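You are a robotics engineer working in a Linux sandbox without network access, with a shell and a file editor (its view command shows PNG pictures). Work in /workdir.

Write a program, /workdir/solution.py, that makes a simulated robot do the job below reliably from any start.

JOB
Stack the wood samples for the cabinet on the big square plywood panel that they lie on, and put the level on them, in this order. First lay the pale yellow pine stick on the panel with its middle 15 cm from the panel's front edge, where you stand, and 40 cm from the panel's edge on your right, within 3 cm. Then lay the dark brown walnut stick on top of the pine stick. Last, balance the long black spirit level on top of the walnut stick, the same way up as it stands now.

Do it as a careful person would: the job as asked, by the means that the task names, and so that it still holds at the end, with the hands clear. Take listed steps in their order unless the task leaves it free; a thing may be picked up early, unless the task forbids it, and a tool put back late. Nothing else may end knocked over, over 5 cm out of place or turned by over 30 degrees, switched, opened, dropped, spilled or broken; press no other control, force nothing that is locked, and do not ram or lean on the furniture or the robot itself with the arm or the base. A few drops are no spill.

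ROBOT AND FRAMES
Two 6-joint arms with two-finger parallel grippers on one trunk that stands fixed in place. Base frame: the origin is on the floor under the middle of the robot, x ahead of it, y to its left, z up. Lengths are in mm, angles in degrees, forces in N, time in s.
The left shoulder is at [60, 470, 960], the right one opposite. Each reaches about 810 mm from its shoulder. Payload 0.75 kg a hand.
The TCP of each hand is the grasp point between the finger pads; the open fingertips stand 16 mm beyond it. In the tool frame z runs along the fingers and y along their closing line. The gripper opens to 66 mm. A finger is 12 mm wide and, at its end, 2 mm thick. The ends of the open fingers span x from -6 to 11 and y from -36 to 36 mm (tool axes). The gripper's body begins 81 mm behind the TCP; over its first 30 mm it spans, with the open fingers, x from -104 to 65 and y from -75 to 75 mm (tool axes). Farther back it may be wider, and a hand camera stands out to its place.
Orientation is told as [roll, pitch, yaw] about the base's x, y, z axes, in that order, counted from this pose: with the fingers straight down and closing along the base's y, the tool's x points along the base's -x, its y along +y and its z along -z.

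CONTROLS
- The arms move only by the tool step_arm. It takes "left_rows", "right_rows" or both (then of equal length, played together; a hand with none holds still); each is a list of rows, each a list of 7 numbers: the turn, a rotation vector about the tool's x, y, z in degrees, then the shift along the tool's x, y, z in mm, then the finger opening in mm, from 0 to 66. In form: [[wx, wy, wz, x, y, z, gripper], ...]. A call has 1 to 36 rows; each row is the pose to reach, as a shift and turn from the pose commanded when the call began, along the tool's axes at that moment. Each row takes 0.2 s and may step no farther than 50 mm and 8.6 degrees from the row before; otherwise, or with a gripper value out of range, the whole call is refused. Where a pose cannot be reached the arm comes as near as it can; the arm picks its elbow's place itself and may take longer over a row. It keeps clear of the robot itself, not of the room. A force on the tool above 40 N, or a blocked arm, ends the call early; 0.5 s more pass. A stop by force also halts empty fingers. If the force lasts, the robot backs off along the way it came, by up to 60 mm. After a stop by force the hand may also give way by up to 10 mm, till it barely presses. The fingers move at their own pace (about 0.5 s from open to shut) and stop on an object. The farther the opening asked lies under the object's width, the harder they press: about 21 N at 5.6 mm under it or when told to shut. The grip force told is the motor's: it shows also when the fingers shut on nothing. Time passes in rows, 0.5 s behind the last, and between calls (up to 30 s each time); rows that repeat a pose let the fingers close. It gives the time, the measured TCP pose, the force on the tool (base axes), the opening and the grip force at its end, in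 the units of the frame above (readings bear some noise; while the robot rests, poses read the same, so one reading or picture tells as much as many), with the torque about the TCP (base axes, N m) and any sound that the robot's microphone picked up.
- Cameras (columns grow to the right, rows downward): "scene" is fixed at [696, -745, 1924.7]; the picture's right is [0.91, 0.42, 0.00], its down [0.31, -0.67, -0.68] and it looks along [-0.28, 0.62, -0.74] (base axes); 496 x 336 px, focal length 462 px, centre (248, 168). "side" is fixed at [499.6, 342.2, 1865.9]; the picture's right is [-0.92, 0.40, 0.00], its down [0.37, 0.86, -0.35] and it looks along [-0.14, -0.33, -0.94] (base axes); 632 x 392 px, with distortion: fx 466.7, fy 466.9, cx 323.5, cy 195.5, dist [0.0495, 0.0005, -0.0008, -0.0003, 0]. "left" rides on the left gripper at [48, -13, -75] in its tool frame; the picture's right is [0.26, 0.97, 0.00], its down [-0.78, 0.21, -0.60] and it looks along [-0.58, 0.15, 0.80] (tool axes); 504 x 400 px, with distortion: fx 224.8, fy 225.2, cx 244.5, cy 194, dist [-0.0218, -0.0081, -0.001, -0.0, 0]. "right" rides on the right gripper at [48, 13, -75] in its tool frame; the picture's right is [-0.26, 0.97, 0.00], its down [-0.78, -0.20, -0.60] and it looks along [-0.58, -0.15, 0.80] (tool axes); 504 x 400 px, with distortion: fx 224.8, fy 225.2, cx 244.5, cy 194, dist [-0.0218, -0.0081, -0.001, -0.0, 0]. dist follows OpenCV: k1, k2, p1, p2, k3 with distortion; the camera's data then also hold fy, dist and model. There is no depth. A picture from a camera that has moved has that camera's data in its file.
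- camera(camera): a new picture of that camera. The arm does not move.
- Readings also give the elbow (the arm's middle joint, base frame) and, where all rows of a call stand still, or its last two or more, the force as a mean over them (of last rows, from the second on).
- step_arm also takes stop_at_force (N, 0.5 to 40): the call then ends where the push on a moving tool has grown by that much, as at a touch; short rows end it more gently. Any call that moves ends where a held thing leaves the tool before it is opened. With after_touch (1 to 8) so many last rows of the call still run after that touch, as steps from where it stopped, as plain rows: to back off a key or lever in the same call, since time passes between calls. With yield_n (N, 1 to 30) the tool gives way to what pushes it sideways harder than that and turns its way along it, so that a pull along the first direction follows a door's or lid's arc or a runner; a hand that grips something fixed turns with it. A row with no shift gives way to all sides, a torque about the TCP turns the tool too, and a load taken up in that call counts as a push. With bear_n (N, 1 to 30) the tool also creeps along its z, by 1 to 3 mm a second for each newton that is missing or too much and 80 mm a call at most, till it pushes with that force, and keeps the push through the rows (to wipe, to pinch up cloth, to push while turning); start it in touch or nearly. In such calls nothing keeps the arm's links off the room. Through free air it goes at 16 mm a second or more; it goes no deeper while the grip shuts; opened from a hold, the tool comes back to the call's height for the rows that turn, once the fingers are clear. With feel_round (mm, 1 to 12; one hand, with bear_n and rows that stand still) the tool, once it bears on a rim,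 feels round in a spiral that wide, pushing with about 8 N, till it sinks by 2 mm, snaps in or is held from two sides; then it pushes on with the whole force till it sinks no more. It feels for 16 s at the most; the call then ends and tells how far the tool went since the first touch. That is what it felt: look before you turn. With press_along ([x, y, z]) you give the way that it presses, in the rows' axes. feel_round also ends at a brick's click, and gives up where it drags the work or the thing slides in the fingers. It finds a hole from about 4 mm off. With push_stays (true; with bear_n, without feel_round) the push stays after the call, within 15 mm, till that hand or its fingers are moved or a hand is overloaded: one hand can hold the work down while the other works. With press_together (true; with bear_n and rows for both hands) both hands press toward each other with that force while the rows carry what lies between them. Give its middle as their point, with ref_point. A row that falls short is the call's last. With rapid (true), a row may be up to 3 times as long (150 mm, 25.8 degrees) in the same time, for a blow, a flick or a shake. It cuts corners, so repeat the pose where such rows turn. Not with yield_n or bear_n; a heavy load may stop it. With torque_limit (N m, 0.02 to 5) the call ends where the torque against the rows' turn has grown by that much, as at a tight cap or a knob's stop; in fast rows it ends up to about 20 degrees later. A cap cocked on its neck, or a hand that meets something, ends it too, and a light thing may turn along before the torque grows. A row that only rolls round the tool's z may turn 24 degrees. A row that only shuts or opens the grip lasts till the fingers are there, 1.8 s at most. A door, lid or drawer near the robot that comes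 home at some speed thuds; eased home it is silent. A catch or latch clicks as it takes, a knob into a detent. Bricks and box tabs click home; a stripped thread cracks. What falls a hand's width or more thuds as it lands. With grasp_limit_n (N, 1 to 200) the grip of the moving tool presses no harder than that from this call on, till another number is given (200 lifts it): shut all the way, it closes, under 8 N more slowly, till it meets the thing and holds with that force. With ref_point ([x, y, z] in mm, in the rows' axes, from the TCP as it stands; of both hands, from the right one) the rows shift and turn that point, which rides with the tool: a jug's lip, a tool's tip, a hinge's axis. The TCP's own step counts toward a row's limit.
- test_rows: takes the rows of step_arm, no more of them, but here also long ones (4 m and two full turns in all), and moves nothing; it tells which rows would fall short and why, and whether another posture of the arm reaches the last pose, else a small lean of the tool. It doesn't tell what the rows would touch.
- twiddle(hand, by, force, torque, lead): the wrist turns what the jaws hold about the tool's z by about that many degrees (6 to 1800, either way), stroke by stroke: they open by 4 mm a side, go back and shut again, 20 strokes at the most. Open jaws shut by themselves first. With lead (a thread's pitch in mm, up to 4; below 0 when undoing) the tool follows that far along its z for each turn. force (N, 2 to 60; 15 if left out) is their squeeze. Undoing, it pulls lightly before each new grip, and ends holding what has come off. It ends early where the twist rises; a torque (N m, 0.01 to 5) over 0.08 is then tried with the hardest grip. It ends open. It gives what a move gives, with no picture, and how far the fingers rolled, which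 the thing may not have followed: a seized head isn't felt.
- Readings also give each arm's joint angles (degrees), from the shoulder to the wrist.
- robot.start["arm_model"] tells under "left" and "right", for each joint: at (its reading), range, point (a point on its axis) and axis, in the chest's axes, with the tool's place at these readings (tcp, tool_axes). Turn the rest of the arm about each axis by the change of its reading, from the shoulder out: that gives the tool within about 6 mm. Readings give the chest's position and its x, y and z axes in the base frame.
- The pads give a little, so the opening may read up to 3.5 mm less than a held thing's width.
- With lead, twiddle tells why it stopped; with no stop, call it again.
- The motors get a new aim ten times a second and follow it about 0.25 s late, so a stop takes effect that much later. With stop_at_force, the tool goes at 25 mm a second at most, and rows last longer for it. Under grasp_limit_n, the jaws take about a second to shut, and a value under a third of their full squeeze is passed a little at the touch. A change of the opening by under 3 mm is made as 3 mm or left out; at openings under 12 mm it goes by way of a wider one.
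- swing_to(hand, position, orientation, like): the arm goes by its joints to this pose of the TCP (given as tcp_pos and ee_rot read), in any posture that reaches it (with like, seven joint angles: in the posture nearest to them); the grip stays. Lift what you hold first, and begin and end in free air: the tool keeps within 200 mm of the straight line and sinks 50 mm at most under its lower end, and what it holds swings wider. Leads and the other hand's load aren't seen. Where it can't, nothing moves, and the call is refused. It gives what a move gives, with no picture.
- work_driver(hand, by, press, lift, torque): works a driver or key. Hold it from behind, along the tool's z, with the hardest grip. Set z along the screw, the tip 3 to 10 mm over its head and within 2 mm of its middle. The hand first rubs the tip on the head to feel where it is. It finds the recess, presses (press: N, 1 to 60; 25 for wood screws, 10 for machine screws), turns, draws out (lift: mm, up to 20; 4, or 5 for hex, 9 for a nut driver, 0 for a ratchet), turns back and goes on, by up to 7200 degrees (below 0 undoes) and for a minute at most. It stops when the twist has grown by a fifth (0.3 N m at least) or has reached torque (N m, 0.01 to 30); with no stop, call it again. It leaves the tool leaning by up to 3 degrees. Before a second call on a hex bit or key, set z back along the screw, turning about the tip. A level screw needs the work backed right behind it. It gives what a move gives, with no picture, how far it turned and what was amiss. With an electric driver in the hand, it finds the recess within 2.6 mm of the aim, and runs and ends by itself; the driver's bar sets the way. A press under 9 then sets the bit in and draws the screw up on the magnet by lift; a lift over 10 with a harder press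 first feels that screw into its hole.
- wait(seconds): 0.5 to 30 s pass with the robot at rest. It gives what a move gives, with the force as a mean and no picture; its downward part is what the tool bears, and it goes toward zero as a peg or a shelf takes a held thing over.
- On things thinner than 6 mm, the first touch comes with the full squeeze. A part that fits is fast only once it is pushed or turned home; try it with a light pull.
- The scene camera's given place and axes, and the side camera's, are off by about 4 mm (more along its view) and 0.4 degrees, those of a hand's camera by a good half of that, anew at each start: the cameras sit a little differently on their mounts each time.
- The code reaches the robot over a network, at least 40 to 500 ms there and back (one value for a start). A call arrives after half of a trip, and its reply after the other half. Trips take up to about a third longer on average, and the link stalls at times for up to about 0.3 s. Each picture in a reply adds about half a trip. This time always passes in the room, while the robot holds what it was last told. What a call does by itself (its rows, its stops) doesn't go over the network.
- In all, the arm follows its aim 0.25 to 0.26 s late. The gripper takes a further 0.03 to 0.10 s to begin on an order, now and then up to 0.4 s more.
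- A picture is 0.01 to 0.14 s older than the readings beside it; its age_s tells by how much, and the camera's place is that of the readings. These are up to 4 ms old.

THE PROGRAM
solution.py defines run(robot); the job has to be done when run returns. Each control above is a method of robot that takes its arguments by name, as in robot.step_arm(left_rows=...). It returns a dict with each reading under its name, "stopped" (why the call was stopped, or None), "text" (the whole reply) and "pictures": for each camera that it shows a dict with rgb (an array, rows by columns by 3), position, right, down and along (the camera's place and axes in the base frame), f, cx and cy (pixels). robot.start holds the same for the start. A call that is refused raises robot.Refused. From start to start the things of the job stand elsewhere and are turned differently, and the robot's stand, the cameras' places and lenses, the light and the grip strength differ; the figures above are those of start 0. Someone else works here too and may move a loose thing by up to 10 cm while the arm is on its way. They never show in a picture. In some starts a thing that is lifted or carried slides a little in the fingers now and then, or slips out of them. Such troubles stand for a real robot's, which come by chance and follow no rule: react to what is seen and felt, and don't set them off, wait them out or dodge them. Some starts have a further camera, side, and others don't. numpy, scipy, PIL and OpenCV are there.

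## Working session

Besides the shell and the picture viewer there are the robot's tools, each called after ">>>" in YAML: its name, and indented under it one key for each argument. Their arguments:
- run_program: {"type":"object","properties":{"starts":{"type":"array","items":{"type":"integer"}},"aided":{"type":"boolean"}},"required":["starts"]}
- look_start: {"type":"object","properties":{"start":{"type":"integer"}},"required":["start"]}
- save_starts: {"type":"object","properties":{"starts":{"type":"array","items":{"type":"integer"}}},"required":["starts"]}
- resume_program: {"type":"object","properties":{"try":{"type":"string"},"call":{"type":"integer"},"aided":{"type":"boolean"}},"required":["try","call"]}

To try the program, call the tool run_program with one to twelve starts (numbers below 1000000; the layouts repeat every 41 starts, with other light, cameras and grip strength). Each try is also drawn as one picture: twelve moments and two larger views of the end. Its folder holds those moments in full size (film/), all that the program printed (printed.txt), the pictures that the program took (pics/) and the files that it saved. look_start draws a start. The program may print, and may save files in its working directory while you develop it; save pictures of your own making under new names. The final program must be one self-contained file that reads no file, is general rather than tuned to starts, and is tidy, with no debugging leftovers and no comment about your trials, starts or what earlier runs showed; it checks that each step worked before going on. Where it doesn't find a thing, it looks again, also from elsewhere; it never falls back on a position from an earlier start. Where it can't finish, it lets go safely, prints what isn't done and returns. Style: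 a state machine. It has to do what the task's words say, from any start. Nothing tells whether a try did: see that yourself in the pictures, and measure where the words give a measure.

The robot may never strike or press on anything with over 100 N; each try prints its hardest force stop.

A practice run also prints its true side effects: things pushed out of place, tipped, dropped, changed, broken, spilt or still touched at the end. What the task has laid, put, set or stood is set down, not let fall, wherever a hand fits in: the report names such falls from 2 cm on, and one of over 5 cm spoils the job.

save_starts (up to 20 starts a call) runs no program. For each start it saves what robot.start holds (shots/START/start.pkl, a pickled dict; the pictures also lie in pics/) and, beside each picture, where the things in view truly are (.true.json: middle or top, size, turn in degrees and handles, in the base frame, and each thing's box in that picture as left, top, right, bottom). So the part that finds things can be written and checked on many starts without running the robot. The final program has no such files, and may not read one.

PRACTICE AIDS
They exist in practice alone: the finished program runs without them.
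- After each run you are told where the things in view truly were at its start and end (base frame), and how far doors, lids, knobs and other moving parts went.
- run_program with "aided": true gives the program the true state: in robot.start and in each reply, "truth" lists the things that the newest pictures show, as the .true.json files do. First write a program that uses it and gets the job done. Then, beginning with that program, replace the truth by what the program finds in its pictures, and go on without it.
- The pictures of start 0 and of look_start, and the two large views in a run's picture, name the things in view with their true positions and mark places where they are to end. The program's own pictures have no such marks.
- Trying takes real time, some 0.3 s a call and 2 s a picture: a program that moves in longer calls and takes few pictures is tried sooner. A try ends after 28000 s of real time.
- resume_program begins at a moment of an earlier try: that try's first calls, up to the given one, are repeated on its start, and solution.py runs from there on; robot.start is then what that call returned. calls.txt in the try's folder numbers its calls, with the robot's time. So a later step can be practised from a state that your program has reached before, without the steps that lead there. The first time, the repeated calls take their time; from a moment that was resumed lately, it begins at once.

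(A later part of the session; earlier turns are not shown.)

View /workdir/runs/014_start57/film.png

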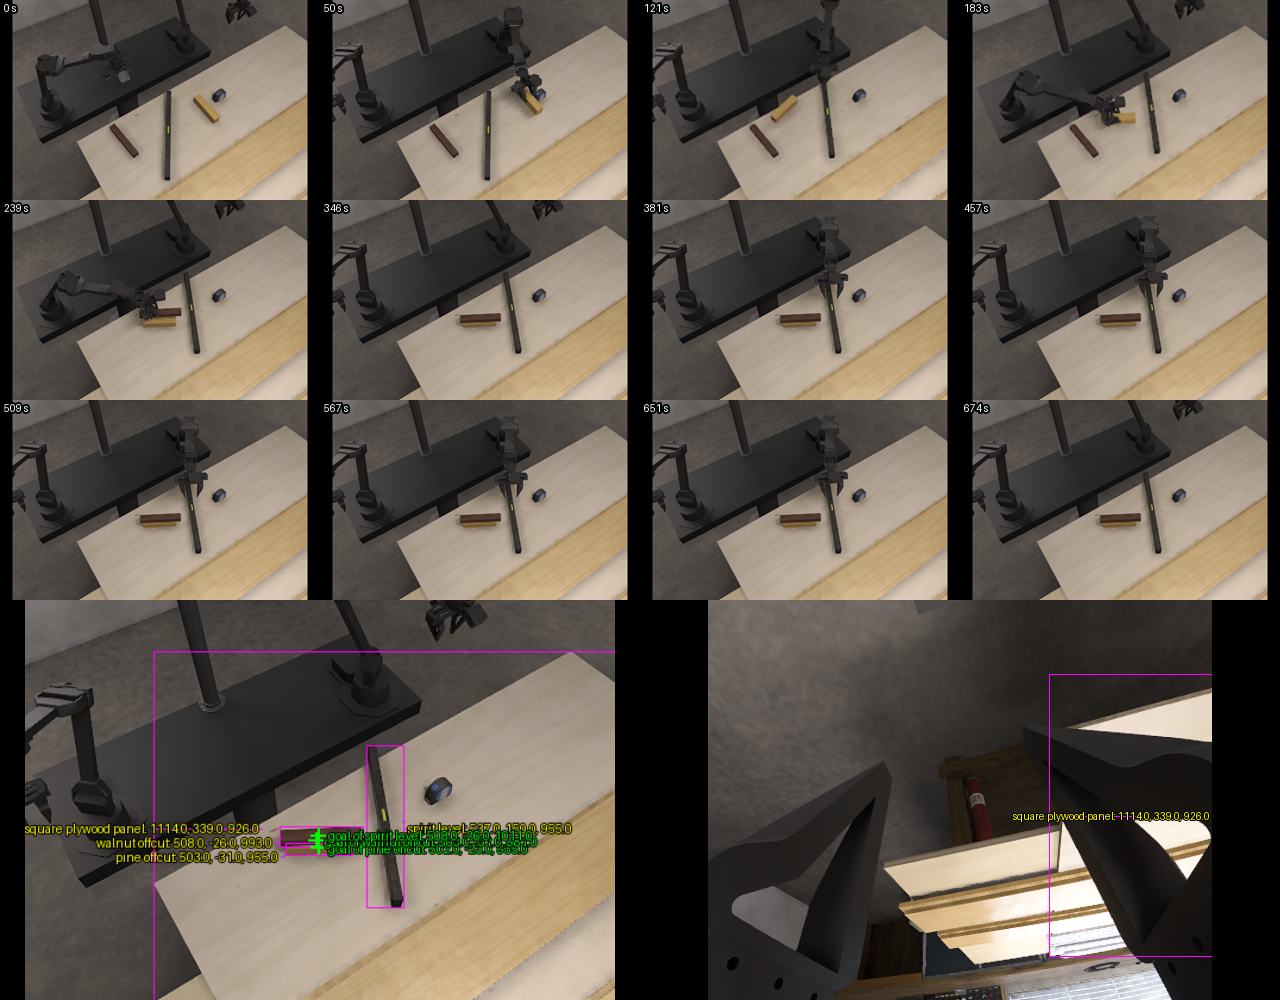

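```bash
cd /workdir && wc -l src/*.py && cat src/a_base.py src/b_vision.py
```

```text
  145 src/a_base.py
  451 src/b_vision.py
  206 src/c_arm.py
  235 src/d_world.py
  333 src/e_plan.py
  287 src/f_job.py
 1657 total
"""Stack the pine stick, the walnut stick and the spirit level on the plywood panel.

Lengths are in mm and angles in degrees.  Poses are 4x4 matrices in the base frame.  A thing's
own x runs along its length and its z points up.
"""
import contextlib
import functools
import heapq
import itertools
from dataclasses import dataclass
from enum import Enum, auto

import cv2
import numpy as np
from scipy.spatial.transform import Rotation

ORDER = ("pine", "walnut", "level")
SIZES = {"pine": (170.0, 39.0, 46.0), "walnut": (204.0, 32.0, 30.5), "level": (472.0, 24.0, 46.0)}
PANEL_SIDE = 1525.0
PANEL_TOP = 932.0
GOAL_ON_PANEL = (150.0, 400.0)  # from the front edge, from the right edge
HANDS = ("left", "right")
FULL_OPENING = 66.0

UP = np.array([0.0, 0.0, 1.0])
FINGERS_DOWN = np.diag([-1.0, 1.0, -1.0])
END_FOR_END = np.diag([-1.0, -1.0, 1.0, 1.0])


# ---------------------------------------------------------------- geometry

def turn(vector):
    return Rotation.from_rotvec(vector, degrees=True).as_matrix()


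def turn_of(matrix):
    return Rotation.from_matrix(matrix).as_rotvec(degrees=True)


def make_pose(position, axes=None):
    pose = np.eye(4)
    pose[:3, 3] = position
    if axes is not None:
        pose[:3, :3] = axes
    return pose


def flat_pose(x, y, z, yaw):
    """An upright pose, or many if arrays are given."""
    x, y, z, yaw = np.broadcast_arrays(x, y, z, np.radians(yaw))
    poses = np.zeros(x.shape + (4, 4))
    poses[..., 0, 0] = poses[..., 1, 1] = np.cos(yaw)
    poses[..., 1, 0], poses[..., 0, 1] = np.sin(yaw), -np.sin(yaw)
    poses[..., 2, 2] = poses[..., 3, 3] = 1.0
    poses[..., :3, 3] = np.stack([x, y, z], -1)
    return poses


def inverse(pose):
    return make_pose(-pose[:3, :3].T @ pose[:3, 3], pose[:3, :3].T)


def carry(pose, points):
    """Points given in the axes of a pose, or of each of many poses, in the base frame."""
    if pose.ndim == 2:
        return points @ pose[:3, :3].T + pose[:3, 3]
    return points @ pose[..., :3, :3].swapaxes(-1, -2) + pose[..., None, :3, 3]


def nudged(pose, change):
    """The pose shifted by change[:3] and turned about its own origin by change[3:]."""
    return make_pose(pose[:3, 3] + change[:3], turn(change[3:]) @ pose[:3, :3])


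def raised(pose, height):
    return make_pose(pose[:3, 3] + height * UP, pose[:3, :3])


def at_height(pose, z):
    return raised(pose, z - pose[2, 3])


def change_between(start, end):
    return np.r_[end[:3, 3] - start[:3, 3], turn_of(end[:3, :3] @ start[:3, :3].T)]


def yaw_of(pose):
    return np.degrees(np.arctan2(pose[..., 1, 0], pose[..., 0, 0]))


def wrap(angle, period=360.0):
    return (angle + period / 2) % period - period / 2


def ramp(value, zero, one):
    return np.clip((value - zero) / (one - zero), 0.0, 1.0)


def split(path, most):
    """A path in stretches of about equal length, each of so many poses at the most."""
    return np.array_split(path, -(-len(path) // most))


def box_corners(low, high):
    return np.array(list(itertools.product(*zip(low, high))), float)


@dataclass(eq=False)
class Thing:
    name: str
    size: np.ndarray
    pose: np.ndarray

    @property
    def middle(self):
        return self.pose[:3, 3]

    @property
    def top(self):
        return self.corners()[:, 2].max()

    @property
    def bottom(self):
        return self.corners()[:, 2].min()

    def corners(self):
        return carry(self.pose, box_corners(-self.size / 2, self.size / 2))

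    def at(self, pose):
        return Thing(self.name, self.size, pose)

    def underside(self, margin=0.0):
        """Points all over the underside, widened by a margin, in the thing's own axes."""
        length, width = self.size[:2] / 2 + margin
        along = np.linspace(-length, length, int(length / 12) + 1)
        across = (-width, 0.0, width) if margin else (-width, width)
        return np.array(list(itertools.product(along, across, (-self.size[2] / 2,))))

    def offset_on(self, other):
        """The middle's place in the other thing's axes, counted from the middle of its top."""
        return carry(inverse(other.pose), self.middle) - UP * (other.size[2] + self.size[2]) / 2

    def lies_on(self, other):
        along, across, height = self.offset_on(other)
        return abs(along) < other.size[0] / 2 and abs(across) < other.size[1] / 2 + 3 and abs(height) < 8


# ---------------------------------------------------------------- pictures

def finger_corners(side, opening):
    """Corners of a hull round one finger, in tool axes."""
    rings = ((17, -3, 8, 0, 3), (-55, -36, 22, 7, 32), (-80, -42, 26, 7, 34))
    return np.vstack([box_corners((x0, side * (opening / 2 + y0), z), (x1, side * (opening / 2 + y1), z))
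                      for z, x0, x1, y0, y1 in rings])


def sample(image, pixels):
    """Bilinear values of an image at pixels of any shape (..., 2)."""
    flat = np.ascontiguousarray(pixels, np.float32).reshape(-1, 2)
    padded = np.zeros((-(-max(len(flat), 1) // 1024) * 1024, 2), np.float32)
    padded[:len(flat)] = flat
    values = cv2.remap(image, padded.reshape(-1, 1024, 2), None, cv2.INTER_LINEAR,
                       borderMode=cv2.BORDER_REPLICATE)
    return values.reshape((-1,) + image.shape[2:])[:len(flat)].reshape(pixels.shape[:-1] + image.shape[2:])


def camera_pose(picture):
    axes = np.array([picture["right"], picture["down"], picture["along"]]).T
    return make_pose(picture["position"], Rotation.from_matrix(axes).as_matrix())


class View:
    """A picture, its colour classes, and the pose of the mount that its camera rides on.

    The mount of a hand camera is the tool; a fixed camera is its own mount.
    """

    def __init__(self, name, picture, on_mount):
        self.name = name
        self.rgb = picture["rgb"].astype(np.float32)
        self.focal = np.array([picture["f"], picture.get("fy", picture["f"])])
        self.centre = np.array([picture["cx"], picture["cy"]]) - 0.5
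        self.dist = np.asarray(picture.get("dist", np.zeros(5)), float)
        self.on_mount = on_mount
        self.told = camera_pose(picture) @ inverse(on_mount)
        self.mount = self.told
        self.clear = np.ones(self.rgb.shape[:2], np.float32)
        self.white = None  # the colour of the bare panel
        self.classes = {}

    @property
    def camera(self):
        return self.mount @ self.on_mount

    def project(self, points, camera=None):
        """Pixels of points; those that the lens cannot take in get a pixel far outside."""
        local = carry(np.linalg.inv(self.camera if camera is None else camera), points)
        depth = np.maximum(local[..., 2], 1e-3)
        x, y = local[..., 0] / depth, local[..., 1] / depth
        valid = (local[..., 2] > 5) & (x * x + y * y < 3.2)
        x, y = x * valid, y * valid
        k1, k2, p1, p2, k3 = self.dist
        r2 = x * x + y * y
        scale = 1 + r2 * (k1 + r2 * (k2 + r2 * k3))
        bent = np.stack([x * scale + 2 * p1 * x * y + p2 * (r2 + 2 * x * x),
                         y * scale + p1 * (r2 + 2 * y * y) + 2 * p2 * x * y], -1)
        return np.where(valid[..., None], bent * self.focal + self.centre, -1e4)

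    def shows(self, pixels, border=3):
        height, width = self.clear.shape
        inside = ((pixels >= border) & (pixels < (width - border, height - border))).all(-1)
        return inside & (sample(self.clear, pixels) > 0.5)

    def hide(self, corners, margin):
        """Mark the picture of a convex part of the robot as hidden."""
        mix = np.linspace(0, 1, 9)[:, None, None, None]
        pixels = self.project(mix * corners[:, None] + (1 - mix) * corners[None]).reshape(-1, 2)
        pixels = pixels[pixels[:, 0] > -1e3]
        if len(pixels) > 2:
            hull = cv2.convexHull(np.round(pixels).astype(np.int32))
            cv2.fillConvexPoly(self.clear, hull, 0)
            cv2.polylines(self.clear, [hull], True, 0, 2 * margin + 1)

    def fill_patches(self):
        """Take light spots within a small patch of something else for part of it, not for bare panel."""
        other = ((self.classes["panel"] < 0.4) & (self.clear > 0)).astype(np.uint8)
        for contour in cv2.findContours(other, cv2.RETR_LIST, cv2.CHAIN_APPROX_SIMPLE)[0]:
            if max(cv2.boundingRect(contour)[2:]) < 70:
                cv2.fillConvexPoly(self.classes["panel"], cv2.convexHull(contour), 0)

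    def classify(self, things, last_white):
        """Sort the pixels by their colour relative to the bare panel's, which cancels the light."""
        smooth = cv2.GaussianBlur(self.rgb, (0, 0), 0.8) + 2
        ground = np.stack(np.meshgrid(np.arange(260, 700, 8), np.arange(-700, 700, 8), PANEL_TOP), -1).reshape(-1, 3)
        for thing in things:
            ground = ground[~blocked(self.camera[:3, 3], ground, thing)]
        pixels = self.project(ground)
        colours = np.vstack([sample(smooth, pixels[self.shows(pixels)]), np.tile(last_white, (20, 1))])
        colours = colours[colours[:, 1] > 0.65 * np.percentile(colours[:, 1], 90)]
        blueness = np.log(colours[:, 2] / colours[:, 0])
        self.white = np.median(colours[blueness > np.percentile(blueness, 80) - 0.08], 0)
        red, light, blue = np.moveaxis(np.log(smooth / self.white), -1, 0)
        red, blue = red - light, blue - light
        vial = ramp(-red, 0.03, 0.09) * ramp(-blue, 0.12, 0.3) * ramp(light, -1.0, -0.7)
        grey = ramp(np.abs(red), 0.15, 0.08) * ramp(blue, -0.25, -0.12) * ramp(light, -0.3, -0.5)
        no_shadow = ramp(4 * (blue - red) - light, 0.55, 0.9)  # the level is darker than a shadow, or bluer
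        self.classes = {
            "pine": ramp(-blue, 0.24, 0.33) * ramp(red, 0.0, 0.05) * ramp(red + 0.5 * blue, 0.06, 0.0)
            * ramp(light, -2.2, -1.8),
            "walnut": ramp(red, 0.08, 0.16) * ramp(red + 0.5 * blue, 0.03, 0.1) * ramp(light, -0.35, -0.6),
            "level": np.maximum(grey * no_shadow, vial),
            "vial": vial,
            "panel": ramp(light, -0.75, -0.45) * ramp(blue, -0.17, -0.09) * ramp(red, 0.13, 0.07),
        }
        self.classes["bare"] = self.classes["panel"] * ramp(light, -0.4, -0.25)
        self.classes = {name: value.astype(np.float32) for name, value in self.classes.items()}


# ---------------------------------------------------------------- outlines

def outline_edges(thing, eye):
    """The edges that bound a thing as seen from the eye, as (start, end, a point inside)."""
    if thing.name == "panel":
        corner, back, left = carry(thing.pose, np.array([[0, 0, 0], [330, 0, 0], [0, PANEL_SIDE, 0.0]]))
        inside = carry(thing.pose, np.array([40.0, 40.0, 0.0])) - corner
        return [(corner, back, inside), (corner, left, inside)]
    half = thing.size / 2
    local_eye = carry(inverse(thing.pose), eye)
    edges = []
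    for along in range(3):
        a, b = (along + 1) % 3, (along + 2) % 3
        for sign_a, sign_b in itertools.product((-1, 1), repeat=2):
            if (sign_a * local_eye[a] > half[a]) != (sign_b * local_eye[b] > half[b]):
                ends = np.zeros((2, 3))
                ends[:, along] = -half[along], half[along]
                ends[:, a], ends[:, b] = sign_a * half[a], sign_b * half[b]
                inward = -thing.pose[:3, :3] @ ends.mean(0)
                edges.append((*carry(thing.pose, ends), inward))
    return edges


def blocked(eye, points, thing):
    """Which lines of sight from the eye to the points pass through the thing."""
    into = inverse(thing.pose)
    start = carry(into, eye)
    rays = carry(into, points) - start
    rays[np.abs(rays) < 1e-9] = 1e-9
    hits = (np.array([[[-1.0]], [[1.0]]]) * (thing.size / 2 + 1.0) - start) / rays
    enter, leave = hits.min(0).max(-1), hits.max(0).min(-1)
    return (enter < leave) & (leave > 0) & (enter < 0.995)


def seen_against(eye, points, panel):
    """Which lines of sight from the eye through the points end on the panel."""
    rays = points - eye
    hits = eye + rays * (PANEL_TOP - eye[2]) / np.minimum(rays[:, 2:], -1e-3)
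    on_panel = carry(inverse(panel.pose), hits)[:, :2]
    return np.all((on_panel > 0) & (on_panel < PANEL_SIDE), 1)


def outline(view, thing, others, spacing=4.0):
    """Visible points on a thing's outline: where they are, their pixels, outward normals and worth.

    A normal's length is the unit in which its edge is sought: a pixel, or more close to the lens.
    """
    eye = view.camera[:3, 3]
    found = [np.zeros((0, 8))]
    for start, end, inward in outline_edges(thing, eye):
        length = np.linalg.norm(end - start)
        points = np.linspace(start, end, int(length / 1.5))
        pixels = view.project(points)
        tangents = view.project(points + (end - start) / length) - pixels
        speeds = np.linalg.norm(tangents, axis=1)
        usable = view.shows(pixels) & (speeds > 0.02) & (speeds < 50)
        units = np.clip(0.6 * view.focal[0] / np.linalg.norm(points - eye, axis=1), 1.0, 4.0)
        run = np.cumsum(1.5 * np.where(usable, speeds, 0) / units)
        step = spacing * (2.5 if thing.name == "panel" else 1.0)
        keep = usable & (np.diff(np.floor(run / step), prepend=0) > 0) & (run > 2) & (run < run[-1] - 2)
        points, pixels, tangents = points[keep], pixels[keep], tangents[keep] / speeds[keep, None]
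        normals = tangents[:, ::-1] * (1, -1) * units[keep, None]
        towards = view.project(points + inward / np.linalg.norm(inward)) - pixels
        normals *= -np.sign((normals * towards).sum(1))[:, None]
        # The level's shadow, which falls toward the robot, may be as dark as the level itself.
        shaded = thing.name == "level" and inward[0] > 0.25 * np.linalg.norm(inward[:2])
        found.append(np.c_[points, pixels, normals, np.full(len(points), 0.1 if shaded else 1.0)])
    found = np.vstack(found)
    pixel_size = np.linalg.norm(found[:, :3] - eye, axis=1, keepdims=True) / view.focal[0]
    inside = found[:, :3] - 2.5 * pixel_size * found[:, 5:7] @ view.camera[:3, :2].T
    for other in others:
        if other.name not in (thing.name, "panel"):
            free = ~blocked(eye, found[:, :3], other) & ~blocked(eye, inside, other)
            found, inside = found[free], inside[free]
        elif other.name == "panel" and thing.name == "level":
            found[~seen_against(eye, found[:, :3], other), 7] = 0.1  # the floor is as dark, too
    return np.split(found, [3, 5, 7], 1)


def class_step(view, name, pixels, normals):
    """How clearly the thing's colour ends at these pixels (-1 to 1)."""
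    depths = np.array([1.5, 3.0])[:, None] * normals[..., None, :]
    inner = sample(view.classes[name], pixels[..., None, :] - depths).mean(-1)
    outer = sample(view.classes[name], pixels[..., None, :] + depths).mean(-1)
    return inner - outer


def find_edges(view, name, pixels, normals, reach):
    """For each outline point, the offset along its normal of the real edge, and its weight."""
    offsets = np.arange(-reach, reach + 0.1, 0.5)
    line = pixels[:, None] + offsets[:, None] * normals[:, None]
    normal = normals[:, None]
    rows = np.arange(len(pixels))
    nearness = np.exp(-0.5 * (offsets / reach) ** 2)
    seen = view.shows(line, 2) & view.shows(line + 2 * normal, 0) & view.shows(line - 2 * normal, 0)
    step = class_step(view, name, line, normal) * seen
    if reach > 4:
        best = (step * nearness).argmax(1)
        return offsets[best], ramp(step[rows, best], 0.3, 0.7)
    along = normal[..., ::-1] * (1, -1)
    change = sum(sample(view.rgb, line + shift * along + 0.75 * normal)
                 - sample(view.rgb, line + shift * along - 0.75 * normal) for shift in (-1.3, 0, 1.3))
    strength = np.linalg.norm(change / (3 * view.white), axis=-1) * seen
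    best = np.clip((strength * nearness * (step > 0.15)).argmax(1), 1, len(offsets) - 2)
    before, peak, after = (strength[rows, best + k] for k in (-1, 0, 1))
    fine = np.clip(0.25 * (after - before) / np.maximum(2 * peak - before - after, 1e-4), -0.5, 0.5)
    return offsets[best] + fine, ramp(step[rows, best], 0.15, 0.5) * ramp(peak, 0.04, 0.12)


def on_back(level, along):
    """Points on the middle line of the level's top."""
    return carry(level.pose, np.outer(along, (1, 0, 0)) + UP * (level.size[2] / 2 + 1))


def find_vial(view, level):
    """The vial marks the level's middle: its offset along the level, told like that of an edge point."""
    along = np.arange(-60.0, 61.0, 1.0)
    points = on_back(level, along)
    pixels = view.project(points)
    vial = along[sample(view.classes["vial"], pixels) > 0.3]
    offset = vial.mean() if len(vial) else 0.0
    whole = 34 < len(vial) < 53 and view.shows(pixels[np.abs(along - offset) < 26]).all()
    found = (points[60], pixels[60], pixels[64] - pixels[60], offset / 4, 2.0)
    return [np.array([value])[:int(whole)] for value in found]


def measure(view, thing, others, reach):
    """Points of a thing, their pixels and normals, how far off they are found, and their weights."""
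    points, pixels, normals, worth = outline(view, thing, others)
    offsets, weights = find_edges(view, thing.name, pixels, normals, reach)
    found = [points, pixels, normals, offsets, weights * worth[:, 0]]
    return [np.concatenate(pair) for pair in zip(found, find_vial(view, thing))] if thing.name == "level" else found


def edge_rows(view, points, pixels, normals, pivot):
    """How the points' offsets along their normals change with a shift and a turn about the pivot."""
    slopes = np.stack([((view.project(points + 0.1 * axis) - pixels) * normals).sum(1) * 10
                       for axis in np.eye(3)], 1) / (normals ** 2).sum(1, keepdims=True)
    return np.hstack([slopes, np.radians(np.cross(points - pivot, slopes))])


def spread(shift, angle, axes=np.eye(3)):
    """Information matrix of a pose that is known to within these deviations along the axes."""
    both = np.kron(np.eye(2), axes)
    return both @ np.diag(1 / np.r_[np.broadcast_to(shift, 3), np.broadcast_to(angle, 3)] ** 2) @ both.T


def fit(views, things, priors, reaches=(12, 9, 6, 3, 3, 2.5), grips=()):
    """Move the things and the camera mounts till the outlines lie on the edges in the pictures.

    priors maps each name to (pose, information).  A grip (hand, thing, pose in the tool,
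    information) ties a held thing to the mount of that hand's camera.
    """
    names = [view.name for view in views] + [thing.name for thing in things]
    block = {name: slice(6 * i, 6 * i + 6) for i, name in enumerate(names)}
    for reach in reaches:
        poses = {view.name: view.mount for view in views} | {thing.name: thing.pose for thing in things}
        matrix, vector = np.zeros((6 * len(names),) * 2), np.zeros(6 * len(names))
        for name in names:
            pose, information = priors[name]
            matrix[block[name], block[name]] += information
            vector[block[name]] += information @ change_between(poses[name], pose)
        for hand, name, in_tool, information in grips:
            rows = np.zeros((6, len(vector)))
            rows[:, block[name]], rows[:, block[hand]] = np.eye(6), -np.eye(6)
            rows[:3, block[hand]][:, 3:] = np.radians(np.cross(np.eye(3), poses[name][:3, 3] - poses[hand][:3, 3]))
            matrix += rows.T @ information @ rows
            vector += rows.T @ information @ change_between(poses[name], poses[hand] @ in_tool)
        measured = []
        for view, thing in itertools.product(views, things):
            points, pixels, normals, offsets, weights = measure(view, thing, things, reach)
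            if len(points):
                rows = np.zeros((len(points), len(vector)))
                rows[:, block[thing.name]] = edge_rows(view, points, pixels, normals, thing.middle)
                rows[:, block[view.name]] = -edge_rows(view, points, pixels, normals, view.mount[:3, 3])
                measured.append(np.c_[rows, offsets, weights])
        measured = np.vstack(measured + [np.zeros((0, len(vector) + 2))])
        rows, offsets, weights = measured[:, :-2], measured[:, -2], measured[:, -1]
        noise = max(1.0, reach / 4)
        step = np.zeros(len(vector))
        for tolerance in (reach, reach / 2, reach / 4, reach / 4):
            weighted = rows.T * weights / (1 + ((offsets - rows @ step) / tolerance) ** 2) / noise ** 2
            total = matrix + weighted @ rows
            step = np.linalg.solve(total, vector + weighted @ offsets)
        for view in views:
            view.mount = nudged(view.mount, step[block[view.name]])
        for thing in things:
            thing.pose = nudged(thing.pose, step[block[thing.name]])
    covariance = np.linalg.inv(total)
    return {name: covariance[block[name], block[name]] for name in names}


def on_edge(view, name, pixels, normals):
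    """Which outline points lie on an edge of the thing's colour."""
    offsets, weights = find_edges(view, name, pixels, normals, 3)
    return (weights > 0.3) & (np.abs(offsets) < 1.6)


def agreement(view, thing, others):
    """How many outline points of the thing the view should show, and how many it does show."""
    _, pixels, normals, worth = outline(view, thing, others)
    return np.array([worth.sum(), worth[on_edge(view, thing.name, pixels, normals)].sum()])


def vacated(view, thing, others):
    """Along how much of the thing's back the view shows bare panel instead."""
    along = np.arange(-thing.size[0] / 2 + 6, thing.size[0] / 2 - 5, 2.0)
    points = carry(thing.pose, np.c_[along, np.zeros((len(along), 2))] + UP * thing.size[2] / 4)
    pixels = view.project(points)
    seen = view.shows(pixels)
    for other in others:
        if other.name not in (thing.name, "panel"):
            seen &= ~blocked(view.camera[:3, 3], points, other)
    return 2.0 * np.sum(seen & (sample(view.classes["bare"], pixels) > 0.5))


def vial_vote(view, level):
    """1 if the view shows the vial on the level's top, -1 if it should but does not, else 0."""
    pixels = view.project(on_back(level, np.linspace(-10, 10, 5)))
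    return np.sign(sample(view.classes["vial"], pixels).mean() - 0.3) * view.shows(pixels).all()


def aim_camera(view, things, information):
    """Move a hand camera's mount, within its doubt, to where the outlines fit the picture best."""
    outlines = [(thing.name, *outline(view, thing, things, 10.0)) for thing in things]
    root = np.linalg.cholesky(np.linalg.inv(information))
    random = np.random.default_rng(0)
    leaders = np.zeros((1, 6))
    for scatter, blur in ((1.2, 5.0), (0.5, 4.0), (0.25, 2.5), (0.12, 1.5)):
        draws = np.vstack([leaders, random.choice(leaders, 1500) + scatter * random.standard_normal((1500, 6))])
        changes = draws @ root.T
        mounts = np.tile(np.eye(4), (len(draws), 1, 1))
        mounts[:, :3, :3] = turn(changes[:, 3:]) @ view.mount[:3, :3]
        mounts[:, :3, 3] = view.mount[:3, 3] + changes[:, :3]
        scores = -0.3 * (draws ** 2).sum(1)
        for name, points, _, normals, worth in outlines:
            pixels = view.project(points, mounts @ view.on_mount)
            depth = 1.5 * blur * normals / np.linalg.norm(normals, axis=1, keepdims=True)
            inner, outer = sample(cv2.GaussianBlur(view.classes[name], (0, 0), blur),
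                                  np.stack([pixels - depth, pixels + depth]))
            scores += ((inner - outer) * view.shows(pixels)) @ worth[:, 0]
        leaders = draws[np.argsort(-scores)[:12]]
    view.mount = nudged(view.mount, root @ leaders[0])


# ---------------------------------------------------------------- searching the panel

CELL = 4.0
GRID = np.stack(np.meshgrid(np.arange(60, 960, CELL), np.arange(-1000, 900, CELL), indexing="ij"), -1)


def plan_view(views, name, heights, blend=np.mean):
    """Map from above of where the views show a colour at all of the heights; -1 where none can tell."""
    maps = []
    for view in views:
        pixels = [view.project(np.dstack([GRID, np.full(GRID.shape[:2], z)])) for z in heights]
        unseen = ~np.all([view.shows(p, 1) for p in pixels], 0)
        maps.append(np.ma.array(np.min([sample(view.classes[name], p) for p in pixels], 0), mask=unseen))
    return blend(np.ma.array(maps), 0).filled(-1).astype(np.float32)


def footprints(things, margin):
    """Map from above of how high the things stand over the panel, each widened by a margin."""
    heights = np.zeros(GRID.shape[:2], np.float32)
    for thing in sorted(things, key=lambda thing: thing.top):
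        half = thing.size / 2 + (margin, margin, 0)
        cells = (carry(thing.pose, box_corners(-half, half))[:, :2] - GRID[0, 0]) / CELL
        hull = cv2.convexHull(np.round(16 * cells[:, ::-1]).astype(np.int32))
        cv2.fillConvexPoly(heights, hull, float(thing.top - PANEL_TOP), shift=4)
    return heights


def disc(cells):
    return cv2.getStructuringElement(cv2.MORPH_ELLIPSE, (cells, cells))


def patches(cells):
    """The connected parts of a map from above, without specks and slivers."""
    count, labels = cv2.connectedComponents(cv2.morphologyEx(cells.astype(np.uint8), cv2.MORPH_OPEN, disc(5)))
    return [labels == label for label in range(1, count) if np.sum(labels == label) * CELL ** 2 > 1000]


def look_up(plan, points):
    """The values of a map from above under points."""
    cells = np.rint((points[..., :2] - GRID[0, 0]) / CELL).astype(int)
    return plan[np.clip(cells[..., 0], 0, plan.shape[0] - 1), np.clip(cells[..., 1], 0, plan.shape[1] - 1)]


def best_match(image, pattern, yaws, bonus=0.0):
    """Where and how turned a pattern(along, across) -> weights fits a plan view best."""
    best = (-np.inf, 0.0, 0.0, 0.0)
    steps = np.arange(-70, 71) * CELL
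    x, y = np.meshgrid(steps, steps, indexing="ij")
    for yaw in yaws:
        cos, sin = np.cos(np.radians(yaw)), np.sin(np.radians(yaw))
        kernel = pattern(x * cos + y * sin, y * cos - x * sin).astype(np.float32)
        scores = cv2.filter2D(image, -1, kernel, borderType=cv2.BORDER_CONSTANT) + bonus
        cell = np.unravel_index(scores.argmax(), scores.shape)
        best = max(best, (float(scores[cell]), *GRID[cell], float(yaw)))
    return best


def search_thing(views, name, size, foot):
    """The best place for a thing of this size that rests at this height, and how well it fits."""
    def pattern(along, across):
        gap = np.maximum(np.abs(along) - size[0] / 2, np.abs(across) - size[1] / 2)
        inside, ring = gap < -2, (gap > 5) & (gap < 18)
        return inside / inside.sum() - ring / ring.sum()

    image = plan_view(views, name, (foot + 4, foot + size[2] - 3))
    image[image < 0] = 0.3
    bonus = 0.0
    if name == "level":
        vial = np.maximum(plan_view(views, "vial", (foot + size[2],)), 0)
        bonus = 0.4 * np.sqrt(ramp(cv2.GaussianBlur(vial, (0, 0), 3.0), 0.0, 0.4))
    score, x, y, yaw = best_match(image, pattern, np.arange(0, 180, 2.5 if name == "level" else 5), bonus)
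    return score, Thing(name, np.array(size), flat_pose(x, y, foot + size[2] / 2, yaw))


def search_panel(views):
    """The panel, with its origin at its front right corner and its x running back from the robot."""
    image = plan_view(views, "panel", (PANEL_TOP,))
    image = np.pad(np.where(image < 0, 0, 2 * image - 1), 1)
    best = (-np.inf,)
    for yaw in np.arange(-30, 30.1, 1.0):
        turned = GRID @ flat_pose(0, 0, 0, yaw)[:2, :2].T
        bare = sample(image, ((turned - GRID[0, 0]) / CELL + 1)[..., ::-1])
        rise = np.convolve(bare.sum(1), np.repeat([1, -1], 6), "same")
        row = int(rise[:100].argmax())
        if rise[row] > best[0]:
            best = (rise[row], yaw, row, bare[row + 2:row + 35].mean(0))
    _, yaw, row, strip = best
    sums = np.r_[0, np.cumsum(strip)]
    columns = np.arange(len(strip))
    cover = sums[np.minimum(columns + int(PANEL_SIDE / CELL), len(strip))] - sums[columns]
    column = int((cover + 1e-4 * columns).argmax())
    corner = make_pose((*(GRID[row, column] - CELL / 2), 0))
    return Thing("panel", np.zeros(3), flat_pose(0, 0, PANEL_TOP, yaw) @ corner)
```

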